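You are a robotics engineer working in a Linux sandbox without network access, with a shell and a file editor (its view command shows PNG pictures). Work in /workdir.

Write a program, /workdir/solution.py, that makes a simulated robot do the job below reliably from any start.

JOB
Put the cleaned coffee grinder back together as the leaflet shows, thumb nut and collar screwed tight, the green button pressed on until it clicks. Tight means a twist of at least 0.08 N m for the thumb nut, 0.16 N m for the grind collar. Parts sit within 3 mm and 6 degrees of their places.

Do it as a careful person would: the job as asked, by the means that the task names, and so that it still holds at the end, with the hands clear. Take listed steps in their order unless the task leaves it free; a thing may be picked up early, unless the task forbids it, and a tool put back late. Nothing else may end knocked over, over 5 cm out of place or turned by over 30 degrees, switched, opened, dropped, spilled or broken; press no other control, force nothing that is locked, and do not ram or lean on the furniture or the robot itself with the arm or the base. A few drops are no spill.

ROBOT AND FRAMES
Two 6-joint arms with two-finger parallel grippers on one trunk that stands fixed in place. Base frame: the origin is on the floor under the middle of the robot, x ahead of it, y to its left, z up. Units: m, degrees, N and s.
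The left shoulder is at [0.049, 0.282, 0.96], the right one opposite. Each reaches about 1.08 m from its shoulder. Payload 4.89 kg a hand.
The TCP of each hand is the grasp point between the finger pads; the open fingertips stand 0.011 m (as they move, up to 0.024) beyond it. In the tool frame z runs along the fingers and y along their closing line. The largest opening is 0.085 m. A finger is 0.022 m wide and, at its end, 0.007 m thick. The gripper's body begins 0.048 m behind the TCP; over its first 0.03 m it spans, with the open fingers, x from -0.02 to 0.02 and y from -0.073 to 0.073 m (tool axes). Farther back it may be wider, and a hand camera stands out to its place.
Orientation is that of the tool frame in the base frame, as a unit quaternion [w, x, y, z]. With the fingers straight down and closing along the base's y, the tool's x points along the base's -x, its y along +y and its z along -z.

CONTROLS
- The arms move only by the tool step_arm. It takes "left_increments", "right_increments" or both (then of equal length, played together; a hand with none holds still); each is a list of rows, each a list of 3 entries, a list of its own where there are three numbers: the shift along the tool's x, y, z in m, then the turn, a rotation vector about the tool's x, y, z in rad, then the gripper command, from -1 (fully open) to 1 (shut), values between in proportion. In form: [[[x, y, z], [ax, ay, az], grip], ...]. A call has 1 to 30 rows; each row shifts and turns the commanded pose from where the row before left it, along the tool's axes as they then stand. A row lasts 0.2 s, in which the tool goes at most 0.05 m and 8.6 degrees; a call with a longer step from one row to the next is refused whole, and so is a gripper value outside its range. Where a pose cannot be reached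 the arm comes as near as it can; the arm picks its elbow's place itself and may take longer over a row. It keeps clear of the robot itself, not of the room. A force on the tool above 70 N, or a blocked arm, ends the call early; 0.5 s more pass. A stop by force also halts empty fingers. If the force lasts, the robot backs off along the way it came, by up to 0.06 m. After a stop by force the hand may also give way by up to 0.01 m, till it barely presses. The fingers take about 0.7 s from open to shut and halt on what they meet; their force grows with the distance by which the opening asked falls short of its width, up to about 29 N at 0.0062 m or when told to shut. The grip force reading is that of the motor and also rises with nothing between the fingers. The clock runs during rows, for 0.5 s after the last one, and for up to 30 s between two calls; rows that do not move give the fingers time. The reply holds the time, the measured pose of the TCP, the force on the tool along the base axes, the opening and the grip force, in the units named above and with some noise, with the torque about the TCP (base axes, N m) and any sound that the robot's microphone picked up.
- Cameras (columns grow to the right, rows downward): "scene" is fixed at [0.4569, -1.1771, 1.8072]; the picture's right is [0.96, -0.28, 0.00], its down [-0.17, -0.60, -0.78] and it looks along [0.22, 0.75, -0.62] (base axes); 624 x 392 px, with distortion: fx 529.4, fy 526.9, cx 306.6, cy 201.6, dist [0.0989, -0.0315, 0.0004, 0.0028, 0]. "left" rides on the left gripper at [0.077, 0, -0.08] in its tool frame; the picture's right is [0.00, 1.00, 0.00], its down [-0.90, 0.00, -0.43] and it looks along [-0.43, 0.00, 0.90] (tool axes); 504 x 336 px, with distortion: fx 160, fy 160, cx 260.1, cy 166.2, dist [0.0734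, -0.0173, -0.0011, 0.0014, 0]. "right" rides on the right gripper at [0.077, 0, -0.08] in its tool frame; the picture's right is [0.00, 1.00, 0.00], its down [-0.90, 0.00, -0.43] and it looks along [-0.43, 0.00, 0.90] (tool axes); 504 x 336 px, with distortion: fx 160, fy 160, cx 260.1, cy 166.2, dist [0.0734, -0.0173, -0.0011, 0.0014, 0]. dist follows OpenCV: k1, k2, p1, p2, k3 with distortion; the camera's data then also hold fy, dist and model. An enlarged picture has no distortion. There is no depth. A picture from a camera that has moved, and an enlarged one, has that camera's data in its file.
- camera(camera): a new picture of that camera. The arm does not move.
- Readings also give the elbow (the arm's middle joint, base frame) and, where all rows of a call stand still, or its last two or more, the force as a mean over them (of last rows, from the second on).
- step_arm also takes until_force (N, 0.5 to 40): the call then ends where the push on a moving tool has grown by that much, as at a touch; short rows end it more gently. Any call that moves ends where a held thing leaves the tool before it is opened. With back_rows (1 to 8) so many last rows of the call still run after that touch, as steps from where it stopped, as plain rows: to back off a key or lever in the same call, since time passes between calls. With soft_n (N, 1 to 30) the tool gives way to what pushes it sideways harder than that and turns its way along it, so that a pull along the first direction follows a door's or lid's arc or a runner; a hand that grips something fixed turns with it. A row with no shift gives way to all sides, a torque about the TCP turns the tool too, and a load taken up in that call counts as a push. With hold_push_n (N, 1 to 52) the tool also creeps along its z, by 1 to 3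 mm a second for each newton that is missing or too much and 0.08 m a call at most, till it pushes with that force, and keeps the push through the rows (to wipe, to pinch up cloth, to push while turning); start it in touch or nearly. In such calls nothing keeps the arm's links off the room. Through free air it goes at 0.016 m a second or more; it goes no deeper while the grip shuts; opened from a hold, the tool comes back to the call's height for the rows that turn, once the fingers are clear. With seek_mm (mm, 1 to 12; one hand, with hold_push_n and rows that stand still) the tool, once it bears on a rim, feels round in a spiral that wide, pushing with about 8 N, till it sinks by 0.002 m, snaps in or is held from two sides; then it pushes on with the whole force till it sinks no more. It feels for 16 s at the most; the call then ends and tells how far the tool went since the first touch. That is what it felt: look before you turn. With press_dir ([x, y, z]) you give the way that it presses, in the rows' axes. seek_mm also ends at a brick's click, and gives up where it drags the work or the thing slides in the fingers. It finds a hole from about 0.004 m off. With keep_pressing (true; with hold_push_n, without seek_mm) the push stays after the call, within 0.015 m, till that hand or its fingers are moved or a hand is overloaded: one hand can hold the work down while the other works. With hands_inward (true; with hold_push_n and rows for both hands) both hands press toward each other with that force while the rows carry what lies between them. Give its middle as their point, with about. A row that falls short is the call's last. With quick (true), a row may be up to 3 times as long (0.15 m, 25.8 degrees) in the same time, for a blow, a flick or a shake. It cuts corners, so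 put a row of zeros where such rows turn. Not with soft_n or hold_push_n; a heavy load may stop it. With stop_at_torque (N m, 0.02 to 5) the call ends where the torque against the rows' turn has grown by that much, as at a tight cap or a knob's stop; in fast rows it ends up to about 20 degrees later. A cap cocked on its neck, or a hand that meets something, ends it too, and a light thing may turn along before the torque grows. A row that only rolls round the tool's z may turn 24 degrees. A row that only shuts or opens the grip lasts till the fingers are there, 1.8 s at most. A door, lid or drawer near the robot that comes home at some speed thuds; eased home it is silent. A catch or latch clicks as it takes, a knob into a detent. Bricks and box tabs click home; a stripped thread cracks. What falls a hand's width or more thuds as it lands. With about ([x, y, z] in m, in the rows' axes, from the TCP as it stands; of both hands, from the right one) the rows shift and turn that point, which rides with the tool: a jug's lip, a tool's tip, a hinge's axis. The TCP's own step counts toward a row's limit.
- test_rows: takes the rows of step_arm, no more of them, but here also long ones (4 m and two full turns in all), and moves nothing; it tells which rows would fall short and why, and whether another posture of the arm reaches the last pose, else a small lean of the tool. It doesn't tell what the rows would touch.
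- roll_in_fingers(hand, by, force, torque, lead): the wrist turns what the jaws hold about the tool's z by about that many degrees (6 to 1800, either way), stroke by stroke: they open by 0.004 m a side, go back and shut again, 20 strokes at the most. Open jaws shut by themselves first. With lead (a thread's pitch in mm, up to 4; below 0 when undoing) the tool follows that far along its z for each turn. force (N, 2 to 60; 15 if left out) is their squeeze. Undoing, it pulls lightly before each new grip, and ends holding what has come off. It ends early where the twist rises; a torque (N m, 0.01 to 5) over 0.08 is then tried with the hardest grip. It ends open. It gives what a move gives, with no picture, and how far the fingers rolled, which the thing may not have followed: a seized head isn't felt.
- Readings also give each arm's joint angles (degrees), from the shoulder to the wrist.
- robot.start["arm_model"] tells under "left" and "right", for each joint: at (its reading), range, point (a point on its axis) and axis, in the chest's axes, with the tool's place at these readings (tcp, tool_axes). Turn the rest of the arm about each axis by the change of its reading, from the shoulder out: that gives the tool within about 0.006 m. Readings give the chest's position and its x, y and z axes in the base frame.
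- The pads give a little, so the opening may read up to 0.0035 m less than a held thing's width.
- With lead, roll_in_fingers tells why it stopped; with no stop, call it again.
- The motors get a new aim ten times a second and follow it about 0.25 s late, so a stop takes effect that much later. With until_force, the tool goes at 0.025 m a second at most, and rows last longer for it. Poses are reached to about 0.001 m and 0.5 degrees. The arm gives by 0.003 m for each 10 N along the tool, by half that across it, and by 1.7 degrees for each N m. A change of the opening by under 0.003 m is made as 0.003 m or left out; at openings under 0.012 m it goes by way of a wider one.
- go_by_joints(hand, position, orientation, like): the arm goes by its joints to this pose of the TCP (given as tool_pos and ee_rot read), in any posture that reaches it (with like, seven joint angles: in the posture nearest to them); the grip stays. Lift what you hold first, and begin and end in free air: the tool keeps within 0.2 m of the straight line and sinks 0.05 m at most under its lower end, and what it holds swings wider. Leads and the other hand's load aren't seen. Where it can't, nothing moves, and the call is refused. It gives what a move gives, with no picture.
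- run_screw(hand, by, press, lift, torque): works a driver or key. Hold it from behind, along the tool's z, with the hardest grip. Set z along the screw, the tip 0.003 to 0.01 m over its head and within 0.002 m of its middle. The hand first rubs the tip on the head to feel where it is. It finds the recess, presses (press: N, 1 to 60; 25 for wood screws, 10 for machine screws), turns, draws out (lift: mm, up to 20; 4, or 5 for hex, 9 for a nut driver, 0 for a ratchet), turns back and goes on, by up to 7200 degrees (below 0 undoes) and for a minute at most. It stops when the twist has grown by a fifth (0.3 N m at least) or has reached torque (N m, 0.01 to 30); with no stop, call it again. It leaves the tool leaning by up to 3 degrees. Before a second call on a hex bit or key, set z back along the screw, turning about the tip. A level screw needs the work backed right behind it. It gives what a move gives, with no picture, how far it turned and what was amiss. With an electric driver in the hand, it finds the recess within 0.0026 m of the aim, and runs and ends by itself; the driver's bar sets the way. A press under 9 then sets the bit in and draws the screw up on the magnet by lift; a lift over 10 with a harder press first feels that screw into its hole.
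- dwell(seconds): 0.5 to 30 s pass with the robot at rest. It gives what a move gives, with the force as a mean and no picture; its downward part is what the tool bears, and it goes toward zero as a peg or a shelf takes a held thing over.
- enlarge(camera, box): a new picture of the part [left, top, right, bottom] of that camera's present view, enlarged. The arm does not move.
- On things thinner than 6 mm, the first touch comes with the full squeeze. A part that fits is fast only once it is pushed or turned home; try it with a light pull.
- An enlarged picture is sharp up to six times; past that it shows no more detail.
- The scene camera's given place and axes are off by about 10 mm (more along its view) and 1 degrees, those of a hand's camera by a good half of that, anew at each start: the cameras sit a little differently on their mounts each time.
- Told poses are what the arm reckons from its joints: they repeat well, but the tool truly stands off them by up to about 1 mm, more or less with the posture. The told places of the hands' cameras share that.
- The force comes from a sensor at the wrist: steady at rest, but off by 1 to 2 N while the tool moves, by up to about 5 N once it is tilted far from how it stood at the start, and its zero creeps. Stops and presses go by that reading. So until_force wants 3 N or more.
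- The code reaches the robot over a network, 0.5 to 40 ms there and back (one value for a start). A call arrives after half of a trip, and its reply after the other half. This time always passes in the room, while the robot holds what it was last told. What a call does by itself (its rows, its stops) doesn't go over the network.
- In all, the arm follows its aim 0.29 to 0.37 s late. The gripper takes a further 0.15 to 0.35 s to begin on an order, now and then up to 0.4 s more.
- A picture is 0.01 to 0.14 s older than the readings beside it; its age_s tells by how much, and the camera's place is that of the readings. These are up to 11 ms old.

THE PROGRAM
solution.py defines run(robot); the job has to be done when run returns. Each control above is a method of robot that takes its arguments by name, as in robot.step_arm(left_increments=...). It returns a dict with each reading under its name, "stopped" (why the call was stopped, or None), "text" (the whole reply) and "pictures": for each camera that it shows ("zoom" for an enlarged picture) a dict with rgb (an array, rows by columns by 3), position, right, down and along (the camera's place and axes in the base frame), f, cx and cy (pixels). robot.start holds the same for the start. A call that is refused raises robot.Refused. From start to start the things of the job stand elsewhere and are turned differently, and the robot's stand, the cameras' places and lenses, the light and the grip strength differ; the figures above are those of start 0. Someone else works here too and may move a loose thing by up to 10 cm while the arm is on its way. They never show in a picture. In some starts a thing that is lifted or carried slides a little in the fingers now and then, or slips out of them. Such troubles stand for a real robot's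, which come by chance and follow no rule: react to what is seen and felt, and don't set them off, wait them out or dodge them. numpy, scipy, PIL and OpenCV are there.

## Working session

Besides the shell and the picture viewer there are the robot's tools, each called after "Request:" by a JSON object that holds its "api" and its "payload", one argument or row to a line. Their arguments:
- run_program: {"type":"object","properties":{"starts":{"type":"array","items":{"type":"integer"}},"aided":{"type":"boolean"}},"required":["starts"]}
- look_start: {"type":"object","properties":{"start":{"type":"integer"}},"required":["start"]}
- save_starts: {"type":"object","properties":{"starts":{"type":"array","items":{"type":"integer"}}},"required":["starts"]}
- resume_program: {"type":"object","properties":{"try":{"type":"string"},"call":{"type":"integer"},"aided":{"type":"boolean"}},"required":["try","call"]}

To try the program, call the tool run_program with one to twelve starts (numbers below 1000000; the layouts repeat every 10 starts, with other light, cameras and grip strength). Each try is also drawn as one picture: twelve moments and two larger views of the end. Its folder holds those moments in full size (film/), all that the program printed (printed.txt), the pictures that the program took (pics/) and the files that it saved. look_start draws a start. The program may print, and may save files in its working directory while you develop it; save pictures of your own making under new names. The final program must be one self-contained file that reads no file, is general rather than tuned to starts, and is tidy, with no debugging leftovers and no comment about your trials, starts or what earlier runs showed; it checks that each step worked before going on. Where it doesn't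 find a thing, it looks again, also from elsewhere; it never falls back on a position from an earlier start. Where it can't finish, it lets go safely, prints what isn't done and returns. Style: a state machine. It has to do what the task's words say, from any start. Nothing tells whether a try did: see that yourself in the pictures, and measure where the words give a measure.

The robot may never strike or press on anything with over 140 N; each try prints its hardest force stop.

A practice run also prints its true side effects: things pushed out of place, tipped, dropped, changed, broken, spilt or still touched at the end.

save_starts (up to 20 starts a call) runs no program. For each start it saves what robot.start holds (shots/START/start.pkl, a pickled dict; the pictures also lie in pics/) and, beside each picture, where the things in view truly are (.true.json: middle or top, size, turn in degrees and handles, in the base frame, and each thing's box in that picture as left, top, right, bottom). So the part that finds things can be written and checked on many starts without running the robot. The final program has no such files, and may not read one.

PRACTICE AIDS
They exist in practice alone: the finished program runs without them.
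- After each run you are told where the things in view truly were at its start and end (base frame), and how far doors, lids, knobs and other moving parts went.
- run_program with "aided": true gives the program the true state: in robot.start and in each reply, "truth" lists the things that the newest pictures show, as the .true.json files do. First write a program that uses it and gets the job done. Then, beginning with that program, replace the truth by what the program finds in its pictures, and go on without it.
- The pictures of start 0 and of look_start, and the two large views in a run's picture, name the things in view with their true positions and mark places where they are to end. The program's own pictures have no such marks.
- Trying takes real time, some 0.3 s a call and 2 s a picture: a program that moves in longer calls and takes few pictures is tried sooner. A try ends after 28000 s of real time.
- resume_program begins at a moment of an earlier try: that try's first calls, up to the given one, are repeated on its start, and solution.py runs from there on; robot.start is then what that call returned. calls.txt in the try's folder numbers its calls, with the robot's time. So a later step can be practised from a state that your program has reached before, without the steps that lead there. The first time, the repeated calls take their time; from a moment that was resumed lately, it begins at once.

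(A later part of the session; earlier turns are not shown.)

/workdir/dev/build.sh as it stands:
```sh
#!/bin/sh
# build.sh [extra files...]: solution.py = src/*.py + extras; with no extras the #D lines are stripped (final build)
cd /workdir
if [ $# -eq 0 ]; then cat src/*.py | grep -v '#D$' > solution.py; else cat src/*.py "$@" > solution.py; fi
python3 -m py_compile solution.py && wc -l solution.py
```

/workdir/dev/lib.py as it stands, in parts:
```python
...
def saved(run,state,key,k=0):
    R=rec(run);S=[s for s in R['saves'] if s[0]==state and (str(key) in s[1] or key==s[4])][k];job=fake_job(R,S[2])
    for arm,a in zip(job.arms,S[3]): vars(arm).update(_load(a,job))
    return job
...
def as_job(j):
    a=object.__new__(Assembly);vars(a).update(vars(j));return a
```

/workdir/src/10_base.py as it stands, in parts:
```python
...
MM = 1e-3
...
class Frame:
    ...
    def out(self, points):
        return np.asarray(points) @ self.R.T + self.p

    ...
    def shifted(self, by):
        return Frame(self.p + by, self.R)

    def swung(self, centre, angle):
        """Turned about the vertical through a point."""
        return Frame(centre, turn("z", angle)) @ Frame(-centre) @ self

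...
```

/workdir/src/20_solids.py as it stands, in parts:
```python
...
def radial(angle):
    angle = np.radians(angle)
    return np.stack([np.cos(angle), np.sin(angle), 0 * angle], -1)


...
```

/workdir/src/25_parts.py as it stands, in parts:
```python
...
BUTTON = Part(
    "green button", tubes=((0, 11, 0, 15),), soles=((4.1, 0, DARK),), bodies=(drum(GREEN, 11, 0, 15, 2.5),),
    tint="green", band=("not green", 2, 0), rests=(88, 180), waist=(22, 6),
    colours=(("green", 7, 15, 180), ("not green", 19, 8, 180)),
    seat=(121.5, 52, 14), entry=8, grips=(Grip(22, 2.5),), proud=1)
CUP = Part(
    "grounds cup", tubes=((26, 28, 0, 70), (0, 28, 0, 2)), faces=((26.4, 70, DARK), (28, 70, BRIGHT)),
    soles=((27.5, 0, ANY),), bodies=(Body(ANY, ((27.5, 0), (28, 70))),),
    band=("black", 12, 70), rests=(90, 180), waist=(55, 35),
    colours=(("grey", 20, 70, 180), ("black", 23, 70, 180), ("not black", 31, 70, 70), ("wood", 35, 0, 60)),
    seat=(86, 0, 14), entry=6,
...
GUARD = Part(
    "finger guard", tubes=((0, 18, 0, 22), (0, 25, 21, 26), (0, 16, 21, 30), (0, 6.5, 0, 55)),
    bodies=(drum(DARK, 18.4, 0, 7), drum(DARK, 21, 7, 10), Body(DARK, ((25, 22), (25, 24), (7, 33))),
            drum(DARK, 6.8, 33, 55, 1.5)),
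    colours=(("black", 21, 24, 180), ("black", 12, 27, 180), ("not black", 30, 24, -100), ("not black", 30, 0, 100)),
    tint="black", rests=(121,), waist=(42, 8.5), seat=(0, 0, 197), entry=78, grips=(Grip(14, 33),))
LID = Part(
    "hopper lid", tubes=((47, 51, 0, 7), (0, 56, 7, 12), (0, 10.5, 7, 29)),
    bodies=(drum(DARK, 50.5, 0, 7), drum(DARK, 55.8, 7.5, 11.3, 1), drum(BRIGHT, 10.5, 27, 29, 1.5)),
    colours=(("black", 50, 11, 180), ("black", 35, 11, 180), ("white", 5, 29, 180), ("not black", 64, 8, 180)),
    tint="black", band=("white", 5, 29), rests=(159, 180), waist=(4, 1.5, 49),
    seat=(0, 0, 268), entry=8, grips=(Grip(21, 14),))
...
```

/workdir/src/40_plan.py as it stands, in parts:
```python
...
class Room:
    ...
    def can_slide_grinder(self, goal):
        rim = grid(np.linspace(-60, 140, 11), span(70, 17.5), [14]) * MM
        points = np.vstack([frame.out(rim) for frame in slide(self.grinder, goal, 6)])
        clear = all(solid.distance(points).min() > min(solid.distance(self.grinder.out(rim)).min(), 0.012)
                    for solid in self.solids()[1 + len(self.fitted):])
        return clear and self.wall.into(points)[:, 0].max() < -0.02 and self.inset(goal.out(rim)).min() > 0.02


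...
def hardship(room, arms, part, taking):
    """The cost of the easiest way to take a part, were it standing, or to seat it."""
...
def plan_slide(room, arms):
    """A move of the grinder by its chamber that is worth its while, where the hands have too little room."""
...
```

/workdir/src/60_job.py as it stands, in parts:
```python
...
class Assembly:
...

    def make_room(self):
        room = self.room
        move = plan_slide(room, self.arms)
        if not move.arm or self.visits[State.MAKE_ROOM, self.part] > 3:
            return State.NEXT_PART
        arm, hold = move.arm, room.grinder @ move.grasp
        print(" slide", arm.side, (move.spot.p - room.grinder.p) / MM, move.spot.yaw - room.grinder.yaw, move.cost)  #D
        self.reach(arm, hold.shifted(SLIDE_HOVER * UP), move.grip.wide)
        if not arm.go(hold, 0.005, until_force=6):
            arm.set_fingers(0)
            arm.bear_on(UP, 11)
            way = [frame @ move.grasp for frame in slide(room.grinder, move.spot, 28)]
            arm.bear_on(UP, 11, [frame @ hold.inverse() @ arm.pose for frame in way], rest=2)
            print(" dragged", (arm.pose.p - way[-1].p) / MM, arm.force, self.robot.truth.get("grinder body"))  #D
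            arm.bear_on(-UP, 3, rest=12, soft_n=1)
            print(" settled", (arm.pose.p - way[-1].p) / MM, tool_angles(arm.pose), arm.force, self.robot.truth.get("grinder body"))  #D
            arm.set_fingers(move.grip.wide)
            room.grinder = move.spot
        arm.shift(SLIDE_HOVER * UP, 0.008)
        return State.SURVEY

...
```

```bash
cd /workdir && sed -n 372,490p src/40_plan.py
```

```text
def direct_move(room, arms, part, source, spot=None):
    best = Move()
    ways = grasps(part) if source.upright or not part.waist else fallen_grasps(part, source.tilt, spot.tilt)
    for (grip, grasp), arm in itertools.product(ways, arms):
        if grip.cost >= min(best.cost, HOPELESS):
            continue
        planner = Planner(arm, room, part)
        take = planner.station_costs(loose_station(part, grip, source, True), grip, grasp)
        if grip.cost + take.min() < best.cost:
            target = loose_station(part, grip, spot, False) if spot else room.seat_station(part, grip)
            swing = np.abs(wrap(source.yaw + SPINS[:, None] - target.frame.yaw - SPINS)) / 600
            if target.keyed:
                swing[(SPINS[:, None] - SPINS) % 180 != 0] = np.inf
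            cost = take + (planner.station_costs(target, grip, grasp) + swing).min(1) + grip.cost + room.misses[grip]
            best = cheapest(best, Move(cost.min(), arm, part, grip, Frame(R=turn("z", SPINS[cost.argmin()])) @ grasp, spot))
    return best


def relay(room, arms, part, best, stages):
    """The move, or else the first of two that go by way of a spot to a goal, if they are much easier."""
    for spot, goal in stages:
        later = RELAY_COST + direct_move(room, arms, part, spot, goal).cost if best.cost > RELAY_COST else np.inf
        if later < best.cost - 0.5:
            first = direct_move(room, arms, part, room.loose[part], spot)
            best = cheapest(best, replace(first, cost=first.cost + later))
    return best


def plan_move(room, arms, part):
    """The next move towards the part's seat. One that has fallen over is first turned so far that it ends standing."""
    source, places = room.loose[part], room.free_spots(part)[:6]
    if source.upright:
        return relay(room, arms, part, direct_move(room, arms, part, source), [(Frame(place), None) for place in places])
    best, layings = Move(), list(itertools.product(places[:4], range(0, 360, 45)))
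    for short in np.maximum(source.tilt - MOST_TURN + np.array([0, 20]), 0):
        if not best.arm and np.radians(short) < np.arctan(2 * part.radius / part.height):
            spots = [part.resting(place, short, yaw) for place, yaw in layings] if short else map(Frame, places)
            best = cheapest(*[direct_move(room, arms, part, source, spot) for spot in spots])
    tilt = source.tilt if source.lying else part.rests[0]
    return relay(room, arms, part, best, [(part.resting(place, tilt, yaw), part.resting(place, max(tilt - MOST_TURN, 0), yaw))
                                          for place, yaw in layings])


def plan_clearing(room, arms, part):
    """A move that takes a neighbour out of the way of a part that no hand can get at."""
    def gap(place):
        return np.linalg.norm(place - room.loose[part].p)

    near = sorted((other for other, frame in room.loose.items() if other is not part and frame.upright),
                  key=lambda other: gap(room.loose[other].p) - other.radius - other.height / 2)
    for count, other in enumerate(near[:3], 1):
        if plan_move(room.without(near[:count]), arms, part).arm:
            places = [place for place in room.free_spots(other) if gap(place) > 0.2]
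            return cheapest(*[direct_move(room, arms, other, room.loose[other], Frame(place)) for place in places[:6]])
    return Move()


def hardship(room, arms, part, taking):
    """The cost of the easiest way to take a part, were it standing, or to seat it."""
    best, room, frame = HOPELESS, room.at_step(part), room.loose.get(part, Frame())
    frame = frame if frame.upright else Frame(part.middle(frame) * LEVEL + room.counter * UP)
    for (grip, grasp), arm in itertools.product(grasps(part), arms):
        if grip.cost < best - 0.2:
            station = loose_station(part, grip, frame, True) if taking else room.seat_station(part, grip)
            best = min(best, grip.cost + Planner(arm, room, part).station_costs(station, grip, grasp).min())
    return best


def plan_press(room, arms, part):
    """An arm, rather the first, and its tool frame with the shut fingertips on top of the part."""
    best, station = (np.inf, None, None), Station(room.seat(part).shifted(part.height * UP), np.outer([0, TOUCH_HOVER], UP))
    for (grip, grasp), arm in itertools.product(grasps(part, [FINGERTIPS]), arms):
        cost = Planner(arm, room, part).station_costs(station, grip, grasp) + grip.cost + 0.5 * arms.index(arm)
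        if cost.min() < best[0]:
            best = cost.min(), arm, spins(station.frame, SPINS)[cost.argmin()] @ grasp
    return best[1:]


def plan_slide(room, arms):
    """A move of the grinder by its chamber that is worth its while, where the hands have too little room."""
    steps = [(part, True) for part in room.loose]
    steps += [(part, False) for part in (BUTTON, CUP, GUARD, LID) if part not in room.fitted]
    costs = {step: hardship(room, arms, *step) for step in steps}
    steps.sort(key=lambda step: -costs[step])
    best = Move(sum(costs.values()) - SLIDE_COST)
    if costs[steps[0]] < SLIDE_COST:
        return best
    middle, shifts = room.grinder.out((0.02, 0, 0)), radial(np.arange(0, 360, 45))
    for angle, shift in itertools.product((0, -22, 22, -45, 45), np.vstack([0 * UP, 0.035 * shifts, 0.07 * shifts])):
        goal = room.grinder.swung(middle, angle).shifted(shift)
        cost = (angle / 25) ** 2 + (np.linalg.norm(shift) / 0.04) ** 2 if room.can_slide_grinder(goal) else np.inf
        for step in steps:
            if cost < best.cost:
                cost += hardship(replace(room, grinder=goal), arms, *step)
        for (grip, grasp), arm, spin in itertools.product(grasps(CHAMBER), arms, (-90, 90)):
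            if cost + grip.cost / 2 < best.cost:
                grasp = Frame(R=turn("z", spin)) @ grasp
                worst = max(Planner(arm, replace(room, grinder=frame), CHAMBER).costs(
                    *stack([frame @ grasp, (frame @ grasp).shifted(SLIDE_HOVER * UP)]), grip.wide).max()
                    for frame in (room.grinder, goal))
                best = cheapest(best, Move(cost + (grip.cost + worst) / 2, arm, CHAMBER, grip, grasp, goal))
    return best


def plan_stroke(room, arms, part):
    """An arm, rather the first, and its tool frames, a row apart, for a long clockwise stroke round a screwed part."""
    best, station = (np.inf, None, None), Station(room.seat(part).shifted(1.5 * MM * UP), np.outer([0, 0.035], UP))
    for (grip, grasp), arm in itertools.product(grasps(part), arms):
        costs = Planner(arm, room, part).station_costs(station, grip, grasp)
        for rows in (24, 18, 14, 10, 6):
            windows = (np.arange(len(SPINS))[:, None] - np.arange(rows + 1)) % len(SPINS)
            cost = costs[windows].max(1) + grip.cost + 30 / rows + 0.5 * arms.index(arm)
            if cost.min() < best[0]:
                best = cost.min(), arm, [frame @ grasp for frame in spins(station.frame, SPINS[windows[cost.argmin()]])]
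    return best[1:]
UR5e arms, bases (0.06,+-0.42,0.96); reach is tight -> leaning grasps (about closing axis) + planner. Counter z=0.822. Body front = (sin yaw,-cos yaw); layouts 0,5,8,9 face away.
dev/mont.py OUT COLS files... (env W,G) makes montages. keep/003 = close-ups of all parts (start 1).
```

```bash
cd /workdir && time dev/py <<'E'
job=as_job(saved('068_start169','make_room',''))
room,arms=job.room,job.arms
steps = [(part, True) for part in room.loose]+[(part, False) for part in (BUTTON, CUP, GUARD, LID)]
def H(g): return {(p.name[:8],t):hardship(replace(room,grinder=g),arms,p,t) for p,t in steps}
def sh(g): 
    h=H(g); return round(sum(h.values()),1),{k:round(float(v),1) for k,v in h.items() if v>1.5}
print('now',sh(room.grinder))
m=plan_slide(room,arms); mid=room.grinder.out((.04,0,0))
print('chosen',(m.spot.out((.04,0,0))-mid)/MM,m.spot.yaw-room.grinder.yaw,sh(m.spot))
res=[]
for ang in (-26,-15,0,15,26):
    for w in range(60,241,30):
        g=room.grinder.swung(mid,ang).shifted(.044*radial(w))
        if room.can_slide_grinder(g):
            if hardship(replace(room,grinder=g),arms,BUTTON,False)+hardship(replace(room,grinder=g),arms,CUP,False)<20: res.append((*sh(g),ang,w))
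for r in sorted(res,key=lambda r:r[0])[:6]: print(r)
E
```

```text
now (np.float64(42.7), {('green bu', False): 20.0, ('grounds ', False): 20.0, ('finger g', False): 1.8})
chosen [-54.63  43.85   0.  ] -22.000000000000004 (np.float64(4.6), {('green bu', False): 1.7})
real	0m10.387s
user	0m10.485s
sys	0m0.051s
```

```bash
cd /workdir && time dev/py <<'E'
job=as_job(saved('068_start169','make_room',''))
room,arms=job.room,job.arms
mid=room.grinder.out((.04,0,0))
for ang in (-27,-15,0,15,27):
    o=[]
    for w in range(60,271,15):
        g=room.grinder.swung(mid,ang).shifted(.045*radial(w))
        r=replace(room,grinder=g)
        o.append(f"{w}:{'' if room.can_slide_grinder(g) else 'x'}{hardship(r,arms,BUTTON,False):.0f}/{hardship(r,arms,CUP,False):.0f}")
    print(ang,*o)
E
```

```text
-27 60:x20/20 75:x20/20 90:x20/20 105:x3/5 120:x3/5 135:x2/3 150:x3/3 165:x3/3 180:x20/3 195:x20/3 210:x20/20 225:x20/20 240:x20/20 255:x20/20 270:x20/20
-15 60:x20/20 75:x20/20 90:x20/20 105:x20/20 120:x20/20 135:20/6 150:20/20 165:20/20 180:x20/20 195:x20/20 210:x20/20 225:x20/20 240:x20/20 255:x20/20 270:x20/20
0 60:x20/20 75:x20/20 90:x20/20 105:x20/20 120:20/20 135:20/20 150:20/20 165:6/20 180:20/20 195:x20/20 210:x20/20 225:x20/20 240:x20/20 255:x20/20 270:x20/20
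15 60:x20/20 75:20/20 90:20/20 105:3/20 120:3/20 135:2/20 150:2/20 165:2/20 180:2/20 195:2/20 210:x2/20 225:x2/20 240:x3/20 255:x4/20 270:x20/20
27 60:20/20 75:3/20 90:2/20 105:1/20 120:1/20 135:1/20 150:1/20 165:1/20 180:1/20 195:1/20 210:1/20 225:1/20 240:x1/20 255:x2/20 270:x2/20
real	0m19.916s
user	0m19.980s
sys	0m0.052s
```

```bash
cd /workdir && dev/build.sh && cp solution.py keep/v069.py && mkdir -p keep/v069 && cp src/*.py keep/v069/ && grep -n "print(" solution.py && grep -n "truth\|open(\|pickle\|#D" solution.py; python3 -m pyflakes solution.py 2>/dev/null | head; sed -n 1,40p solution.py
```

```text
2156 solution.py
1616:            print(f"{self.part.name if self.part else 'grinder'}: {trouble}")
2151:        print(f"Not done: still to be fitted are {', '.join(left)}." if left else "The grinder is put together.")
"""Puts the coffee grinder together in the order of its leaflet.

The hand cameras are calibrated on the fingers, the counter is surveyed, and then a
state machine takes each part through: plan, approach, grasp, carry, align, seat, check.
Lengths are in metres, angles in degrees; tables of dimensions are in millimetres.
"""
import itertools
from collections import Counter
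from dataclasses import dataclass, field, replace
from enum import Enum, auto

import cv2
import numpy as np
from scipy.optimize import least_squares
from scipy.spatial import KDTree
from scipy.spatial.transform import Rotation

MM = 1e-3
UP, LEVEL = np.array([0.0, 0.0, 1.0]), np.array([1.0, 1.0, 0.0])
COUNTER_HEIGHT, COUNTER_DEPTH = 0.822, 0.423
FULL_OPENING = 0.085
SIGHTING_SCORE, POOR_FIT, FAIR_FIT, CLEAR_FIT, GOOD_FIT = 0.15, 0.33, 0.45, 0.6, 0.86
FAIR_SUPPORT, PERCHED_SUPPORT, CLEAR_SUPPORT = 0.27, 0.42, 0.5
TRAVEL_STEP, TURN_STEP = 0.04, 7.5
MOST_FOLD = 53  # of the wrist to either side; beyond it the camera meets the arm
LEANS = (0, -10, 10, -20, 20, -30, 30, -40, 40)
SPINS = np.arange(0, 360, TURN_STEP)
ARM_GIVE, MODEL_ERROR = 0.15 * MM, 0.3 * MM


# ---------------------------------------------------------------- geometry

def unit(v):
    return v / np.maximum(np.linalg.norm(v, axis=-1, keepdims=True), 1e-12)


def wrap(angle, period=360.0):
    return (angle + period / 2) % period - period / 2
```

Request:
{"api": "run_program", "payload": {
  "starts": [180,181,182,183,184,185,186,187,188,189]
}}

```text
start 180: the program ran to its end; ended at 864 s after 449 calls; force stops 0; side effects: none; picture: runs/069_start180/film.png
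truly, at the start (base frame, m): grinder body middle [0.762, -0.008, 0.917], turned 81.0 degrees; paddle wheel middle [0.906, 0.119, 0.828], turned 94.0 degrees; cone burr middle [0.662, 0.183, 0.831], turned -159.0 degrees; ring burr middle [0.879, 0.443, 0.835], turned 49.0 degrees; gasket middle [0.847, 0.344, 0.827], turned -137.0 degrees; bean hopper middle [0.751, -0.294, 0.864], turned 88.0 degrees; finger guard middle [0.908, 0.214, 0.849], turned 73.0 degrees; hopper lid middle [0.81, -0.542, 0.836], turned -64.0 degrees; grounds cup middle [0.968, 0.05, 0.857], turned -6.0 degrees; grind collar middle [0.7, 0.387, 0.847], turned -159.0 degrees; start button middle [0.758, 0.159, 0.829], turned 58.0 degrees
truly, at the end (base frame, m): grinder body middle [0.762, -0.008, 0.917], turned 81.0 degrees; paddle wheel middle [0.723, -0.002, 0.978], turned 96.0 degrees; cone burr middle [0.723, -0.002, 0.993], turned -167.0 degrees; ring burr middle [0.723, -0.002, 0.993], turned 83.0 degrees; gasket middle [0.723, -0.002, 1.006], turned -148.0 degrees; bean hopper middle [0.723, -0.002, 1.054], turned 86.0 degrees; finger guard middle [0.723, -0.002, 1.046], turned 72.0 degrees; hopper lid middle [0.722, -0.002, 1.104], turned -21.0 degrees; grounds cup middle [0.808, -0.015, 0.871], turned 53.0 degrees; thumb nut middle [0.723, -0.002, 1.009], turned 145.0 degrees; grind collar middle [0.723, -0.002, 0.997], turned -159.0 degrees; start button middle [0.851, 0.031, 0.844], turned 57.0 degrees
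truly, parts that move: top plan drawer slides from 0 (shut) to 306 (open) mm: 0 at the start, 0 to 0 on the way, 0 at the end; top workshop drawer slides from 0 (shut) to 306 (open) mm: 0 at the start, 0 to 0 on the way, 0 at the end; third plan drawer slides from 0 (shut) to 306 (open) mm: 0 at the start, 0 to 0 on the way, 0 at the end; third workshop drawer slides from 0 (shut) to 306 (open) mm: 0 at the start, 0 to 0 on the way, 0 at the end; top guest drawer slides from 0 (shut) to 306 (open) mm: 0 at the start, 0 to 0 on the way, 0 at the end; third guest drawer slides from 0 (shut) to 306 (open) mm: 0 at the start, 0 to 0 on the way, 0 at the end; top spare drawer slides from 0 (shut) to 306 (open) mm: 0 at the start, 0 to 0 on the way, 0 at the end
The grinder is put together.

start 181: the program ran to its end; ended at 896 s after 446 calls; force stops 0; side effects: none; picture: runs/069_start181/film.png
truly, at the start (base frame, m): grinder body middle [0.789, -0.059, 0.917], turned -92.0 degrees; paddle wheel middle [0.82, 0.122, 0.828], turned -105.0 degrees; cone burr middle [0.684, 0.214, 0.831], turned 55.0 degrees; ring burr middle [0.744, 0.42, 0.835], turned 85.0 degrees; gasket middle [0.901, 0.197, 0.827], turned -33.0 degrees; bean hopper middle [0.731, -0.256, 0.864], turned 176.0 degrees; finger guard middle [0.996, 0.195, 0.849], turned 63.0 degrees; hopper lid middle [0.705, -0.476, 0.836], turned 166.0 degrees; grounds cup middle [0.964, 0.103, 0.857], turned -73.0 degrees; thumb nut middle [0.765, -0.368, 0.829], turned 34.0 degrees; grind collar middle [0.77, 0.286, 0.847], turned -44.0 degrees; start button middle [0.863, 0.32, 0.829], turned -4.0 degrees
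truly, at the end (base frame, m): grinder body middle [0.789, -0.059, 0.917], turned -92.0 degrees; paddle wheel middle [0.829, -0.061, 0.978], turned -85.0 degrees; cone burr middle [0.829, -0.06, 0.993], turned 59.0 degrees; ring burr middle [0.829, -0.061, 0.993], turned 90.0 degrees; gasket middle [0.829, -0.061, 1.006], turned -31.0 degrees; bean hopper middle [0.829, -0.061, 1.054], turned 180.0 degrees; finger guard middle [0.829, -0.061, 1.046], turned 67.0 degrees; hopper lid middle [0.829, -0.061, 1.104], turned 163.0 degrees; grounds cup middle [0.744, -0.057, 0.871], turned -15.0 degrees; grind collar middle [0.829, -0.06, 0.997], turned -43.0 degrees; start button middle [0.706, -0.107, 0.844], turned -6.0 degrees
truly, parts that move: top workshop drawer slides from 0 (shut) to 306 (open) mm: 0 at the start, 0 to 0 on the way, 0 at the end; top plan drawer slides from 0 (shut) to 306 (open) mm: 0 at the start, 0 to 0 on the way, 0 at the end; third workshop drawer slides from 0 (shut) to 306 (open) mm: 0 at the start, 0 to 0 on the way, 0 at the end; top guest drawer slides from 0 (shut) to 306 (open) mm: 0 at the start, 0 to 0 on the way, 0 at the end; third plan drawer slides from 0 (shut) to 306 (open) mm: 0 at the start, 0 to 0 on the way, 0 at the end; third guest drawer slides from 0 (shut) to 306 (open) mm: 0 at the start, 0 to 0 on the way, 0 at the end; top spare drawer slides from 0 (shut) to 306 (open) mm: 0 at the start, 0 to 0 on the way, 0 at the end
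The grinder is put together.

start 182: the program ran to its end; ended at 975 s after 479 calls; force stops 0; side effects: none; picture: runs/069_start182/film.png
truly, at the start (base frame, m): grinder body middle [0.82, -0.048, 0.917], turned -95.0 degrees; paddle wheel middle [0.73, 0.1, 0.828], turned 35.0 degrees; cone burr middle [0.805, 0.068, 0.831], turned -111.0 degrees; ring burr middle [0.876, 0.087, 0.835], turned -9.0 degrees; gasket middle [0.994, 0.011, 0.827], turned -77.0 degrees; bean hopper middle [0.711, -0.205, 0.864], turned -74.0 degrees; finger guard middle [0.746, 0.324, 0.849], turned -161.0 degrees; hopper lid middle [0.642, -0.528, 0.836], turned 164.0 degrees; grounds cup middle [1.001, 0.223, 0.857], turned -166.0 degrees; thumb nut middle [0.753, -0.358, 0.829], turned 104.0 degrees; grind collar middle [0.825, 0.235, 0.847], turned 112.0 degrees; start button middle [0.901, 0.177, 0.829], turned 84.0 degrees
truly, at the end (base frame, m): grinder body middle [0.82, -0.048, 0.917], turned -95.0 degrees; paddle wheel middle [0.859, -0.052, 0.978], turned 32.0 degrees; cone burr middle [0.859, -0.052, 0.993], turned -105.0 degrees; ring burr middle [0.86, -0.052, 0.993], turned 86.0 degrees; gasket middle [0.86, -0.052, 1.006], turned -72.0 degrees; bean hopper middle [0.86, -0.052, 1.054], turned -70.0 degrees; finger guard middle [0.86, -0.052, 1.046], turned -137.0 degrees; hopper lid middle [0.861, -0.051, 1.104], turned 163.0 degrees; grounds cup middle [0.775, -0.044, 0.871], turned -171.0 degrees; thumb nut middle [0.859, -0.052, 1.009], turned 107.0 degrees; grind collar middle [0.859, -0.052, 0.997], turned 118.0 degrees; start button middle [0.734, -0.093, 0.844], turned 87.0 degrees
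truly, parts that move: top workshop drawer slides from 0 (shut) to 306 (open) mm: 0 at the start, 0 to 0 on the way, 0 at the end; top plan drawer slides from 0 (shut) to 306 (open) mm: 0 at the start, 0 to 0 on the way, 0 at the end; third workshop drawer slides from 0 (shut) to 306 (open) mm: 0 at the start, 0 to 0 on the way, 0 at the end; third plan drawer slides from 0 (shut) to 306 (open) mm: 0 at the start, 0 to 0 on the way, 0 at the end; top guest drawer slides from 0 (shut) to 306 (open) mm: 0 at the start, 0 to 0 on the way, 0 at the end; third guest drawer slides from 0 (shut) to 306 (open) mm: 0 at the start, 0 to 0 on the way, 0 at the end; top spare drawer slides from 0 (shut) to 306 (open) mm: 0 at the start, 0 to 0 on the way, 0 at the end
The grinder is put together.

start 183: the program ran to its end; ended at 797 s after 415 calls; force stops 0; side effects: none; picture: runs/069_start183/film.png
truly, at the start (base frame, m): grinder body middle [0.736, -0.103, 0.917], turned -98.0 degrees; paddle wheel middle [0.943, -0.124, 0.828], turned -55.0 degrees; cone burr middle [0.801, 0.029, 0.831], turned -63.0 degrees; ring burr middle [0.92, 0.197, 0.835], turned 102.0 degrees; gasket middle [0.771, 0.264, 0.827], turned -87.0 degrees; bean hopper middle [0.674, -0.278, 0.864], turned -85.0 degrees; finger guard middle [0.936, 0.083, 0.849], turned 27.0 degrees; hopper lid middle [0.62, -0.617, 0.836], turned 76.0 degrees; grounds cup middle [0.905, 0.333, 0.857], turned -126.0 degrees; thumb nut middle [0.626, -0.383, 0.829], turned 29.0 degrees; grind collar middle [0.652, 0.098, 0.847], turned -73.0 degrees; start button middle [0.728, 0.167, 0.829], turned 28.0 degrees
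truly, at the end (base frame, m): grinder body middle [0.736, -0.103, 0.917], turned -98.0 degrees; paddle wheel middle [0.775, -0.108, 0.978], turned -58.0 degrees; cone burr middle [0.776, -0.108, 0.993], turned -65.0 degrees; ring burr middle [0.775, -0.108, 0.993], turned 82.0 degrees; gasket middle [0.775, -0.108, 1.006], turned -88.0 degrees; bean hopper middle [0.776, -0.108, 1.054], turned -84.0 degrees; finger guard middle [0.775, -0.109, 1.046], turned 27.0 degrees; hopper lid middle [0.776, -0.108, 1.104], turned 121.0 degrees; grounds cup middle [0.691, -0.097, 0.871], turned -141.0 degrees; grind collar middle [0.775, -0.108, 0.997], turned -73.0 degrees; start button middle [0.649, -0.143, 0.844], turned 28.0 degrees
truly, parts that move: top workshop drawer slides from 0 (shut) to 306 (open) mm: 0 at the start, 0 to 0 on the way, 0 at the end; top plan drawer slides from 0 (shut) to 306 (open) mm: 0 at the start, 0 to 0 on the way, 0 at the end; third workshop drawer slides from 0 (shut) to 306 (open) mm: 0 at the start, 0 to 0 on the way, 0 at the end; third plan drawer slides from 0 (shut) to 306 (open) mm: 0 at the start, 0 to 0 on the way, 0 at the end; top guest drawer slides from 0 (shut) to 306 (open) mm: 0 at the start, 0 to 0 on the way, 0 at the end; third guest drawer slides from 0 (shut) to 306 (open) mm: 0 at the start, 0 to 0 on the way, 0 at the end; top spare drawer slides from 0 (shut) to 306 (open) mm: 0 at the start, 0 to 0 on the way, 0 at the end
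The grinder is put together.

start 184: the program ran to its end; ended at 778 s after 414 calls; force stops 0; side effects: none; picture: runs/069_start184/film.png
truly, at the start (base frame, m): grinder body middle [0.793, 0.203, 0.917], turned -82.0 degrees; paddle wheel middle [0.98, 0.251, 0.828], turned 77.0 degrees; cone burr middle [0.732, 0.579, 0.831], turned -163.0 degrees; ring burr middle [0.598, 0.583, 0.835], turned -4.0 degrees; gasket middle [0.637, 0.33, 0.827], turned -74.0 degrees; bean hopper middle [0.736, 0.014, 0.864], turned -65.0 degrees; finger guard middle [0.733, 0.345, 0.849], turned 144.0 degrees; hopper lid middle [0.77, -0.127, 0.836], turned -72.0 degrees; grounds cup middle [0.683, 0.436, 0.857], turned -57.0 degrees; thumb nut middle [0.861, -0.207, 0.829], turned -106.0 degrees; grind collar middle [0.848, 0.365, 0.847], turned 49.0 degrees; start button middle [0.776, 0.495, 0.829], turned 120.0 degrees
truly, at the end (base frame, m): grinder body middle [0.793, 0.203, 0.917], turned -82.0 degrees; paddle wheel middle [0.833, 0.209, 0.978], turned 76.0 degrees; cone burr middle [0.833, 0.208, 0.993], turned -165.0 degrees; ring burr middle [0.832, 0.208, 0.993], turned -81.0 degrees; gasket middle [0.832, 0.208, 1.006], turned -76.0 degrees; bean hopper middle [0.833, 0.208, 1.054], turned -64.0 degrees; finger guard middle [0.834, 0.208, 1.046], turned 145.0 degrees; hopper lid middle [0.834, 0.208, 1.104], turned -63.0 degrees; grounds cup middle [0.748, 0.196, 0.871], turned -72.0 degrees; thumb nut middle [0.832, 0.208, 1.009], turned -105.0 degrees; grind collar middle [0.832, 0.208, 0.997], turned 53.0 degrees; start button middle [0.72, 0.14, 0.844], turned 121.0 degrees
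truly, parts that move: top workshop drawer slides from 0 (shut) to 306 (open) mm: 0 at the start, 0 to 0 on the way, 0 at the end; top plan drawer slides from 0 (shut) to 306 (open) mm: 0 at the start, 0 to 0 on the way, 0 at the end; third workshop drawer slides from 0 (shut) to 306 (open) mm: 0 at the start, 0 to 0 on the way, 0 at the end; third plan drawer slides from 0 (shut) to 306 (open) mm: 0 at the start, 0 to 0 on the way, 0 at the end; top guest drawer slides from 0 (shut) to 306 (open) mm: 0 at the start, 0 to 0 on the way, 0 at the end; third guest drawer slides from 0 (shut) to 306 (open) mm: 0 at the start, 0 to 0 on the way, 0 at the end; top spare drawer slides from 0 (shut) to 306 (open) mm: 0 at the start, 0 to 0 on the way, 0 at the end
The grinder is put together.

start 185: the program ran to its end; ended at 769 s after 384 calls; force stops 0; side effects: none; picture: runs/069_start185/film.png
truly, at the start (base frame, m): grinder body middle [0.795, -0.242, 0.917], turned 82.0 degrees; paddle wheel middle [0.843, 0.035, 0.828], turned 123.0 degrees; cone burr middle [0.806, 0.219, 0.831], turned 40.0 degrees; ring burr middle [0.823, -0.085, 0.835], turned 165.0 degrees; gasket middle [1.014, -0.001, 0.827], turned -164.0 degrees; bean hopper middle [0.677, -0.461, 0.864], turned 69.0 degrees; finger guard middle [0.727, 0.148, 0.849], turned 75.0 degrees; hopper lid middle [0.627, -0.635, 0.836], turned 177.0 degrees; grounds cup middle [0.907, -0.099, 0.857], turned 96.0 degrees; thumb nut middle [0.662, -0.198, 0.829], turned -79.0 degrees; grind collar middle [0.984, 0.194, 0.847], turned -129.0 degrees; start button middle [0.846, -0.033, 0.829], turned -164.0 degrees; leaflet middle [0.848, -0.613, 0.955], turned -104.0 degrees
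truly, at the end (base frame, m): grinder body middle [0.794, -0.243, 0.917], turned 82.0 degrees; paddle wheel middle [0.755, -0.237, 0.978], turned 124.0 degrees; cone burr middle [0.755, -0.238, 0.993], turned 40.0 degrees; ring burr middle [0.755, -0.238, 0.993], turned 84.0 degrees; gasket middle [0.755, -0.238, 1.006], turned 170.0 degrees; bean hopper middle [0.755, -0.238, 1.054], turned 69.0 degrees; finger guard middle [0.756, -0.238, 1.046], turned 75.0 degrees; hopper lid middle [0.757, -0.237, 1.104], turned 176.0 degrees; grounds cup middle [0.84, -0.251, 0.871], turned -122.0 degrees; thumb nut middle [0.755, -0.238, 1.009], turned -79.0 degrees; grind collar middle [0.755, -0.238, 0.997], turned -128.0 degrees; start button middle [0.882, -0.203, 0.844], turned -119.0 degrees
truly, parts that move: top plan drawer slides from 0 (shut) to 306 (open) mm: 0 at the start, 0 to 0 on the way, 0 at the end; top workshop drawer slides from 0 (shut) to 306 (open) mm: 0 at the start, 0 to 0 on the way, 0 at the end; third plan drawer slides from 0 (shut) to 306 (open) mm: 0 at the start, 0 to 0 on the way, 0 at the end; third workshop drawer slides from 0 (shut) to 306 (open) mm: 0 at the start, 0 to 0 on the way, 0 at the end; top guest drawer slides from 0 (shut) to 306 (open) mm: 0 at the start, 0 to 0 on the way, 0 at the end; third guest drawer slides from 0 (shut) to 306 (open) mm: 0 at the start, 0 to 0 on the way, 0 at the end
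The grinder is put together.

start 186: the program ran to its end; ended at 868 s after 473 calls; force stops 0; side effects: none; picture: runs/069_start186/film.png
truly, at the start (base frame, m): grinder body middle [0.797, 0.066, 0.917], turned -66.0 degrees; paddle wheel middle [0.969, 0.019, 0.828], turned 29.0 degrees; cone burr middle [0.967, 0.297, 0.831], turned 85.0 degrees; ring burr middle [0.741, 0.369, 0.835], turned 162.0 degrees; gasket middle [0.827, 0.416, 0.827], turned 29.0 degrees; bean hopper middle [0.735, -0.186, 0.864], turned -103.0 degrees; finger guard middle [0.916, 0.439, 0.849], turned -167.0 degrees; hopper lid middle [0.772, -0.511, 0.836], turned -72.0 degrees; grounds cup middle [0.849, 0.29, 0.857], turned 43.0 degrees; thumb nut middle [0.67, -0.088, 0.829], turned -66.0 degrees; grind collar middle [0.968, 0.15, 0.847], turned 94.0 degrees; start button middle [0.647, 0.012, 0.829], turned -134.0 degrees
truly, at the end (base frame, m): grinder body middle [0.78, 0.076, 0.917], turned -64.0 degrees; paddle wheel middle [0.816, 0.093, 0.978], turned 26.0 degrees; cone burr middle [0.816, 0.093, 0.993], turned 87.0 degrees; ring burr middle [0.817, 0.093, 0.993], turned 114.0 degrees; gasket middle [0.817, 0.093, 1.006], turned 41.0 degrees; bean hopper middle [0.816, 0.093, 1.054], turned -94.0 degrees; finger guard middle [0.817, 0.092, 1.046], turned -165.0 degrees; hopper lid middle [0.816, 0.093, 1.104], turned -69.0 degrees; grounds cup middle [0.739, 0.056, 0.871], turned 51.0 degrees; thumb nut middle [0.816, 0.093, 1.009], turned -62.0 degrees; grind collar middle [0.816, 0.093, 0.997], turned 97.0 degrees; start button middle [0.73, -0.007, 0.844], turned -131.0 degrees
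truly, parts that move: top plan drawer slides from 0 (shut) to 306 (open) mm: 0 at the start, 0 to 0 on the way, 0 at the end; third plan drawer slides from 0 (shut) to 306 (open) mm: 0 at the start, 0 to 0 on the way, 0 at the end; top guest drawer slides from 0 (shut) to 306 (open) mm: 0 at the start, 0 to 0 on the way, 0 at the end; top workshop drawer slides from 0 (shut) to 306 (open) mm: 0 at the start, 0 to 0 on the way, 0 at the end; third workshop drawer slides from 0 (shut) to 306 (open) mm: 0 at the start, 0 to 0 on the way, 0 at the end; top spare drawer slides from 0 (shut) to 306 (open) mm: 0 at the start, 0 to 0 on the way, 0 at the end; third guest drawer slides from 0 (shut) to 306 (open) mm: 0 at the start, 0 to 0 on the way, 0 at the end
The grinder is put together.

start 187: the program ran to its end; ended at 1277 s after 787 calls; force stops 0; side effects: none; picture: runs/069_start187/film.png
truly, at the start (base frame, m): grinder body middle [0.818, -0.096, 0.917], turned -81.0 degrees; paddle wheel middle [0.744, 0.237, 0.828], turned -22.0 degrees; cone burr middle [0.714, 0.014, 0.831], turned 72.0 degrees; ring burr middle [0.78, 0.114, 0.835], turned -18.0 degrees; gasket middle [1.005, 0.001, 0.827], turned 114.0 degrees; bean hopper middle [0.758, -0.268, 0.864], turned -18.0 degrees; finger guard middle [0.902, 0.345, 0.849], turned -34.0 degrees; hopper lid middle [0.836, -0.596, 0.836], turned -16.0 degrees; grounds cup middle [0.959, 0.13, 0.857], turned 103.0 degrees; thumb nut middle [0.819, -0.395, 0.829], turned -174.0 degrees; grind collar middle [0.749, 0.347, 0.847], turned -131.0 degrees; start button middle [0.719, 0.167, 0.829], turned 24.0 degrees
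truly, at the end (base frame, m): grinder body middle [0.818, -0.095, 0.917], turned -81.0 degrees; paddle wheel middle [0.858, -0.089, 0.978], turned -20.0 degrees; cone burr middle [0.858, -0.089, 0.993], turned 66.0 degrees; ring burr middle [0.858, -0.089, 0.993], turned -82.0 degrees; gasket middle [0.858, -0.089, 1.006], turned 96.0 degrees; bean hopper middle [0.858, -0.089, 1.054], turned -16.0 degrees; finger guard middle [0.858, -0.089, 1.046], turned -35.0 degrees; hopper lid middle [0.858, -0.089, 1.104], turned -14.0 degrees; grounds cup middle [0.773, -0.103, 0.871], turned 158.0 degrees; grind collar middle [0.858, -0.089, 0.997], turned -127.0 degrees; start button middle [0.747, -0.16, 0.844], turned 25.0 degrees
truly, parts that move: top workshop drawer slides from 0 (shut) to 306 (open) mm: 0 at the start, 0 to 0 on the way, 0 at the end; top plan drawer slides from 0 (shut) to 306 (open) mm: 0 at the start, 0 to 0 on the way, 0 at the end; third workshop drawer slides from 0 (shut) to 306 (open) mm: 0 at the start, 0 to 0 on the way, 0 at the end; third plan drawer slides from 0 (shut) to 306 (open) mm: 0 at the start, 0 to 0 on the way, 0 at the end; top guest drawer slides from 0 (shut) to 306 (open) mm: 0 at the start, 0 to 0 on the way, 0 at the end; third guest drawer slides from 0 (shut) to 306 (open) mm: 0 at the start, 0 to 0 on the way, 0 at the end; top spare drawer slides from 0 (shut) to 306 (open) mm: 0 at the start, 0 to 0 on the way, 0 at the end
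The grinder is put together.

start 188: the program ran to its end; ended at 767 s after 402 calls; force stops 0; side effects: none; picture: runs/069_start188/film.png
truly, at the start (base frame, m): grinder body middle [0.809, 0.144, 0.917], turned 96.0 degrees; paddle wheel middle [0.74, 0.367, 0.828], turned 87.0 degrees; cone burr middle [0.718, 0.494, 0.831], turned -156.0 degrees; ring burr middle [0.859, 0.337, 0.835], turned 136.0 degrees; gasket middle [0.809, 0.595, 0.827], turned 151.0 degrees; bean hopper middle [0.765, -0.041, 0.864], turned -73.0 degrees; finger guard middle [0.756, 0.274, 0.849], turned -124.0 degrees; hopper lid middle [0.752, -0.259, 0.836], turned 72.0 degrees; grounds cup middle [1.018, 0.26, 0.857], turned 5.0 degrees; thumb nut middle [0.775, -0.144, 0.829], turned -30.0 degrees; grind collar middle [0.803, 0.48, 0.847], turned -19.0 degrees; start button middle [0.952, 0.391, 0.829], turned -126.0 degrees
truly, at the end (base frame, m): grinder body middle [0.809, 0.144, 0.917], turned 96.0 degrees; paddle wheel middle [0.769, 0.14, 0.978], turned 88.0 degrees; cone burr middle [0.77, 0.14, 0.993], turned -161.0 degrees; ring burr middle [0.77, 0.139, 0.993], turned 96.0 degrees; gasket middle [0.769, 0.139, 1.006], turned 145.0 degrees; bean hopper middle [0.77, 0.14, 1.054], turned -75.0 degrees; finger guard middle [0.77, 0.14, 1.046], turned -125.0 degrees; hopper lid middle [0.769, 0.141, 1.104], turned 70.0 degrees; grounds cup middle [0.854, 0.147, 0.871], turned -68.0 degrees; grind collar middle [0.769, 0.14, 0.997], turned -16.0 degrees; start button middle [0.884, 0.204, 0.844], turned -165.0 degrees
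truly, parts that move: top plan drawer slides from 0 (shut) to 306 (open) mm: 0 at the start, 0 to 0 on the way, 0 at the end; top workshop drawer slides from 0 (shut) to 306 (open) mm: 0 at the start, 0 to 0 on the way, 0 at the end; third workshop drawer slides from 0 (shut) to 306 (open) mm: 0 at the start, 0 to 0 on the way, 0 at the end; third plan drawer slides from 0 (shut) to 306 (open) mm: 0 at the start, 0 to 0 on the way, 0 at the end; top guest drawer slides from 0 (shut) to 306 (open) mm: 0 at the start, 0 to 0 on the way, 0 at the end; third guest drawer slides from 0 (shut) to 306 (open) mm: 0 at the start, 0 to 0 on the way, 0 at the end
The grinder is put together.

start 189: the program ran to its end; ended at 831 s after 445 calls; force stops 0; side effects: none; picture: runs/069_start189/film.png
truly, at the start (base frame, m): grinder body middle [0.864, 0.03, 0.917], turned 59.0 degrees; paddle wheel middle [0.645, 0.296, 0.828], turned -55.0 degrees; cone burr middle [0.717, 0.486, 0.831], turned -46.0 degrees; ring burr middle [0.726, 0.236, 0.835], turned 75.0 degrees; gasket middle [0.851, 0.297, 0.827], turned 149.0 degrees; bean hopper middle [0.703, -0.193, 0.864], turned 165.0 degrees; finger guard middle [0.802, 0.373, 0.849], turned 90.0 degrees; hopper lid middle [0.698, -0.476, 0.836], turned -121.0 degrees; grounds cup middle [0.867, 0.196, 0.857], turned 35.0 degrees; thumb nut middle [0.683, -0.318, 0.829], turned -105.0 degrees; grind collar middle [0.956, 0.346, 0.847], turned 174.0 degrees; start button middle [0.661, 0.105, 0.829], turned 74.0 degrees
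truly, at the end (base frame, m): grinder body middle [0.812, 0.06, 0.917], turned 36.0 degrees; paddle wheel middle [0.789, 0.092, 0.978], turned -54.0 degrees; cone burr middle [0.789, 0.092, 0.993], turned -48.0 degrees; ring burr middle [0.789, 0.092, 0.993], turned 37.0 degrees; gasket middle [0.789, 0.092, 1.006], turned 150.0 degrees; bean hopper middle [0.788, 0.093, 1.054], turned 163.0 degrees; finger guard middle [0.789, 0.092, 1.046], turned 90.0 degrees; hopper lid middle [0.789, 0.093, 1.104], turned -121.0 degrees; grounds cup middle [0.838, 0.022, 0.871], turned 34.0 degrees; grind collar middle [0.789, 0.092, 0.997], turned 177.0 degrees; start button middle [0.902, 0.025, 0.844], turned 72.0 degrees
truly, parts that move: top plan drawer slides from 0 (shut) to 306 (open) mm: 0 at the start, 0 to 0 on the way, 0 at the end; third plan drawer slides from 0 (shut) to 306 (open) mm: 0 at the start, 0 to 0 on the way, 0 at the end; top workshop drawer slides from 0 (shut) to 306 (open) mm: 0 at the start, 0 to 0 on the way, 0 at the end; top guest drawer slides from 0 (shut) to 306 (open) mm: 0 at the start, 0 to 0 on the way, 0 at the end; third workshop drawer slides from 0 (shut) to 306 (open) mm: 0 at the start, 0 to 0 on the way, 0 at the end; third guest drawer slides from 0 (shut) to 306 (open) mm: 0 at the start, 0 to 0 on the way, 0 at the end; top spare drawer slides from 0 (shut) to 306 (open) mm: 0 at the start, 0 to 0 on the way, 0 at the end
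The grinder is put together.
```

```bash
cd /workdir && ls runs/069_start187 runs/069_start187/film | head -40; ls runs/069_start187/pics | wc -l; ls runs/069_start187/pics | head -5; sed -n 60,66p runs/069_start187/calls.txt | cut -c1-300; cat dev/fp.py
```

```text
runs/069_start187:
calls.txt
film
film.png
pics
printed.txt
solution.py

runs/069_start187/film:
00_0s.png
01_46s.png
02_102s.png
03_149s.png
04_212s.png
05_303s.png
06_466s.png
07_644s.png
08_792s.png
09_929s.png
10_1143s.png
11_1277s.png
204
000_left.json
000_left.png
000_right.json
000_right.png
000_scene.json
60 74.0 s test_rows
61 77.9 s step_arm
62 79.5 s step_arm
63 79.7 s test_rows
64 84.7 s step_arm
65 84.7 s enlarge
66 87.9 s step_arm
"""fp.py RUNDIR n n n -> /tmp/m.png of a final-build run's pictures (by call number)"""
import sys,glob,os,cv2
sys.path.insert(0,'/workdir/dev');from mont import mont
d=glob.glob(f'/workdir/runs/{sys.argv[1]}')[0]
calls=[int(l.split()[0]) for l in open(d+'/calls.txt') if l.split()[-1] in('enlarge','camera')]
files=sorted(f for f in glob.glob(d+'/pics/*.png') if '/000_' not in f)
print(len(calls),len(files),os.path.basename(files[-1]),calls[-1])
F=[]
for n in sys.argv[2:]:
    k=min(range(len(calls)),key=lambda i:abs(calls[i]-int(n)));im=cv2.imread(files[k]);cv2.putText(im,str(calls[k]),(3,18),0,.6,(0,255,255),1);F.append(im)
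W=int(os.environ.get('W',336));mont(F,'/tmp/m.png',min(len(F),1520//W),float(os.environ.get('G',.6)),(W,W*2//3))
```

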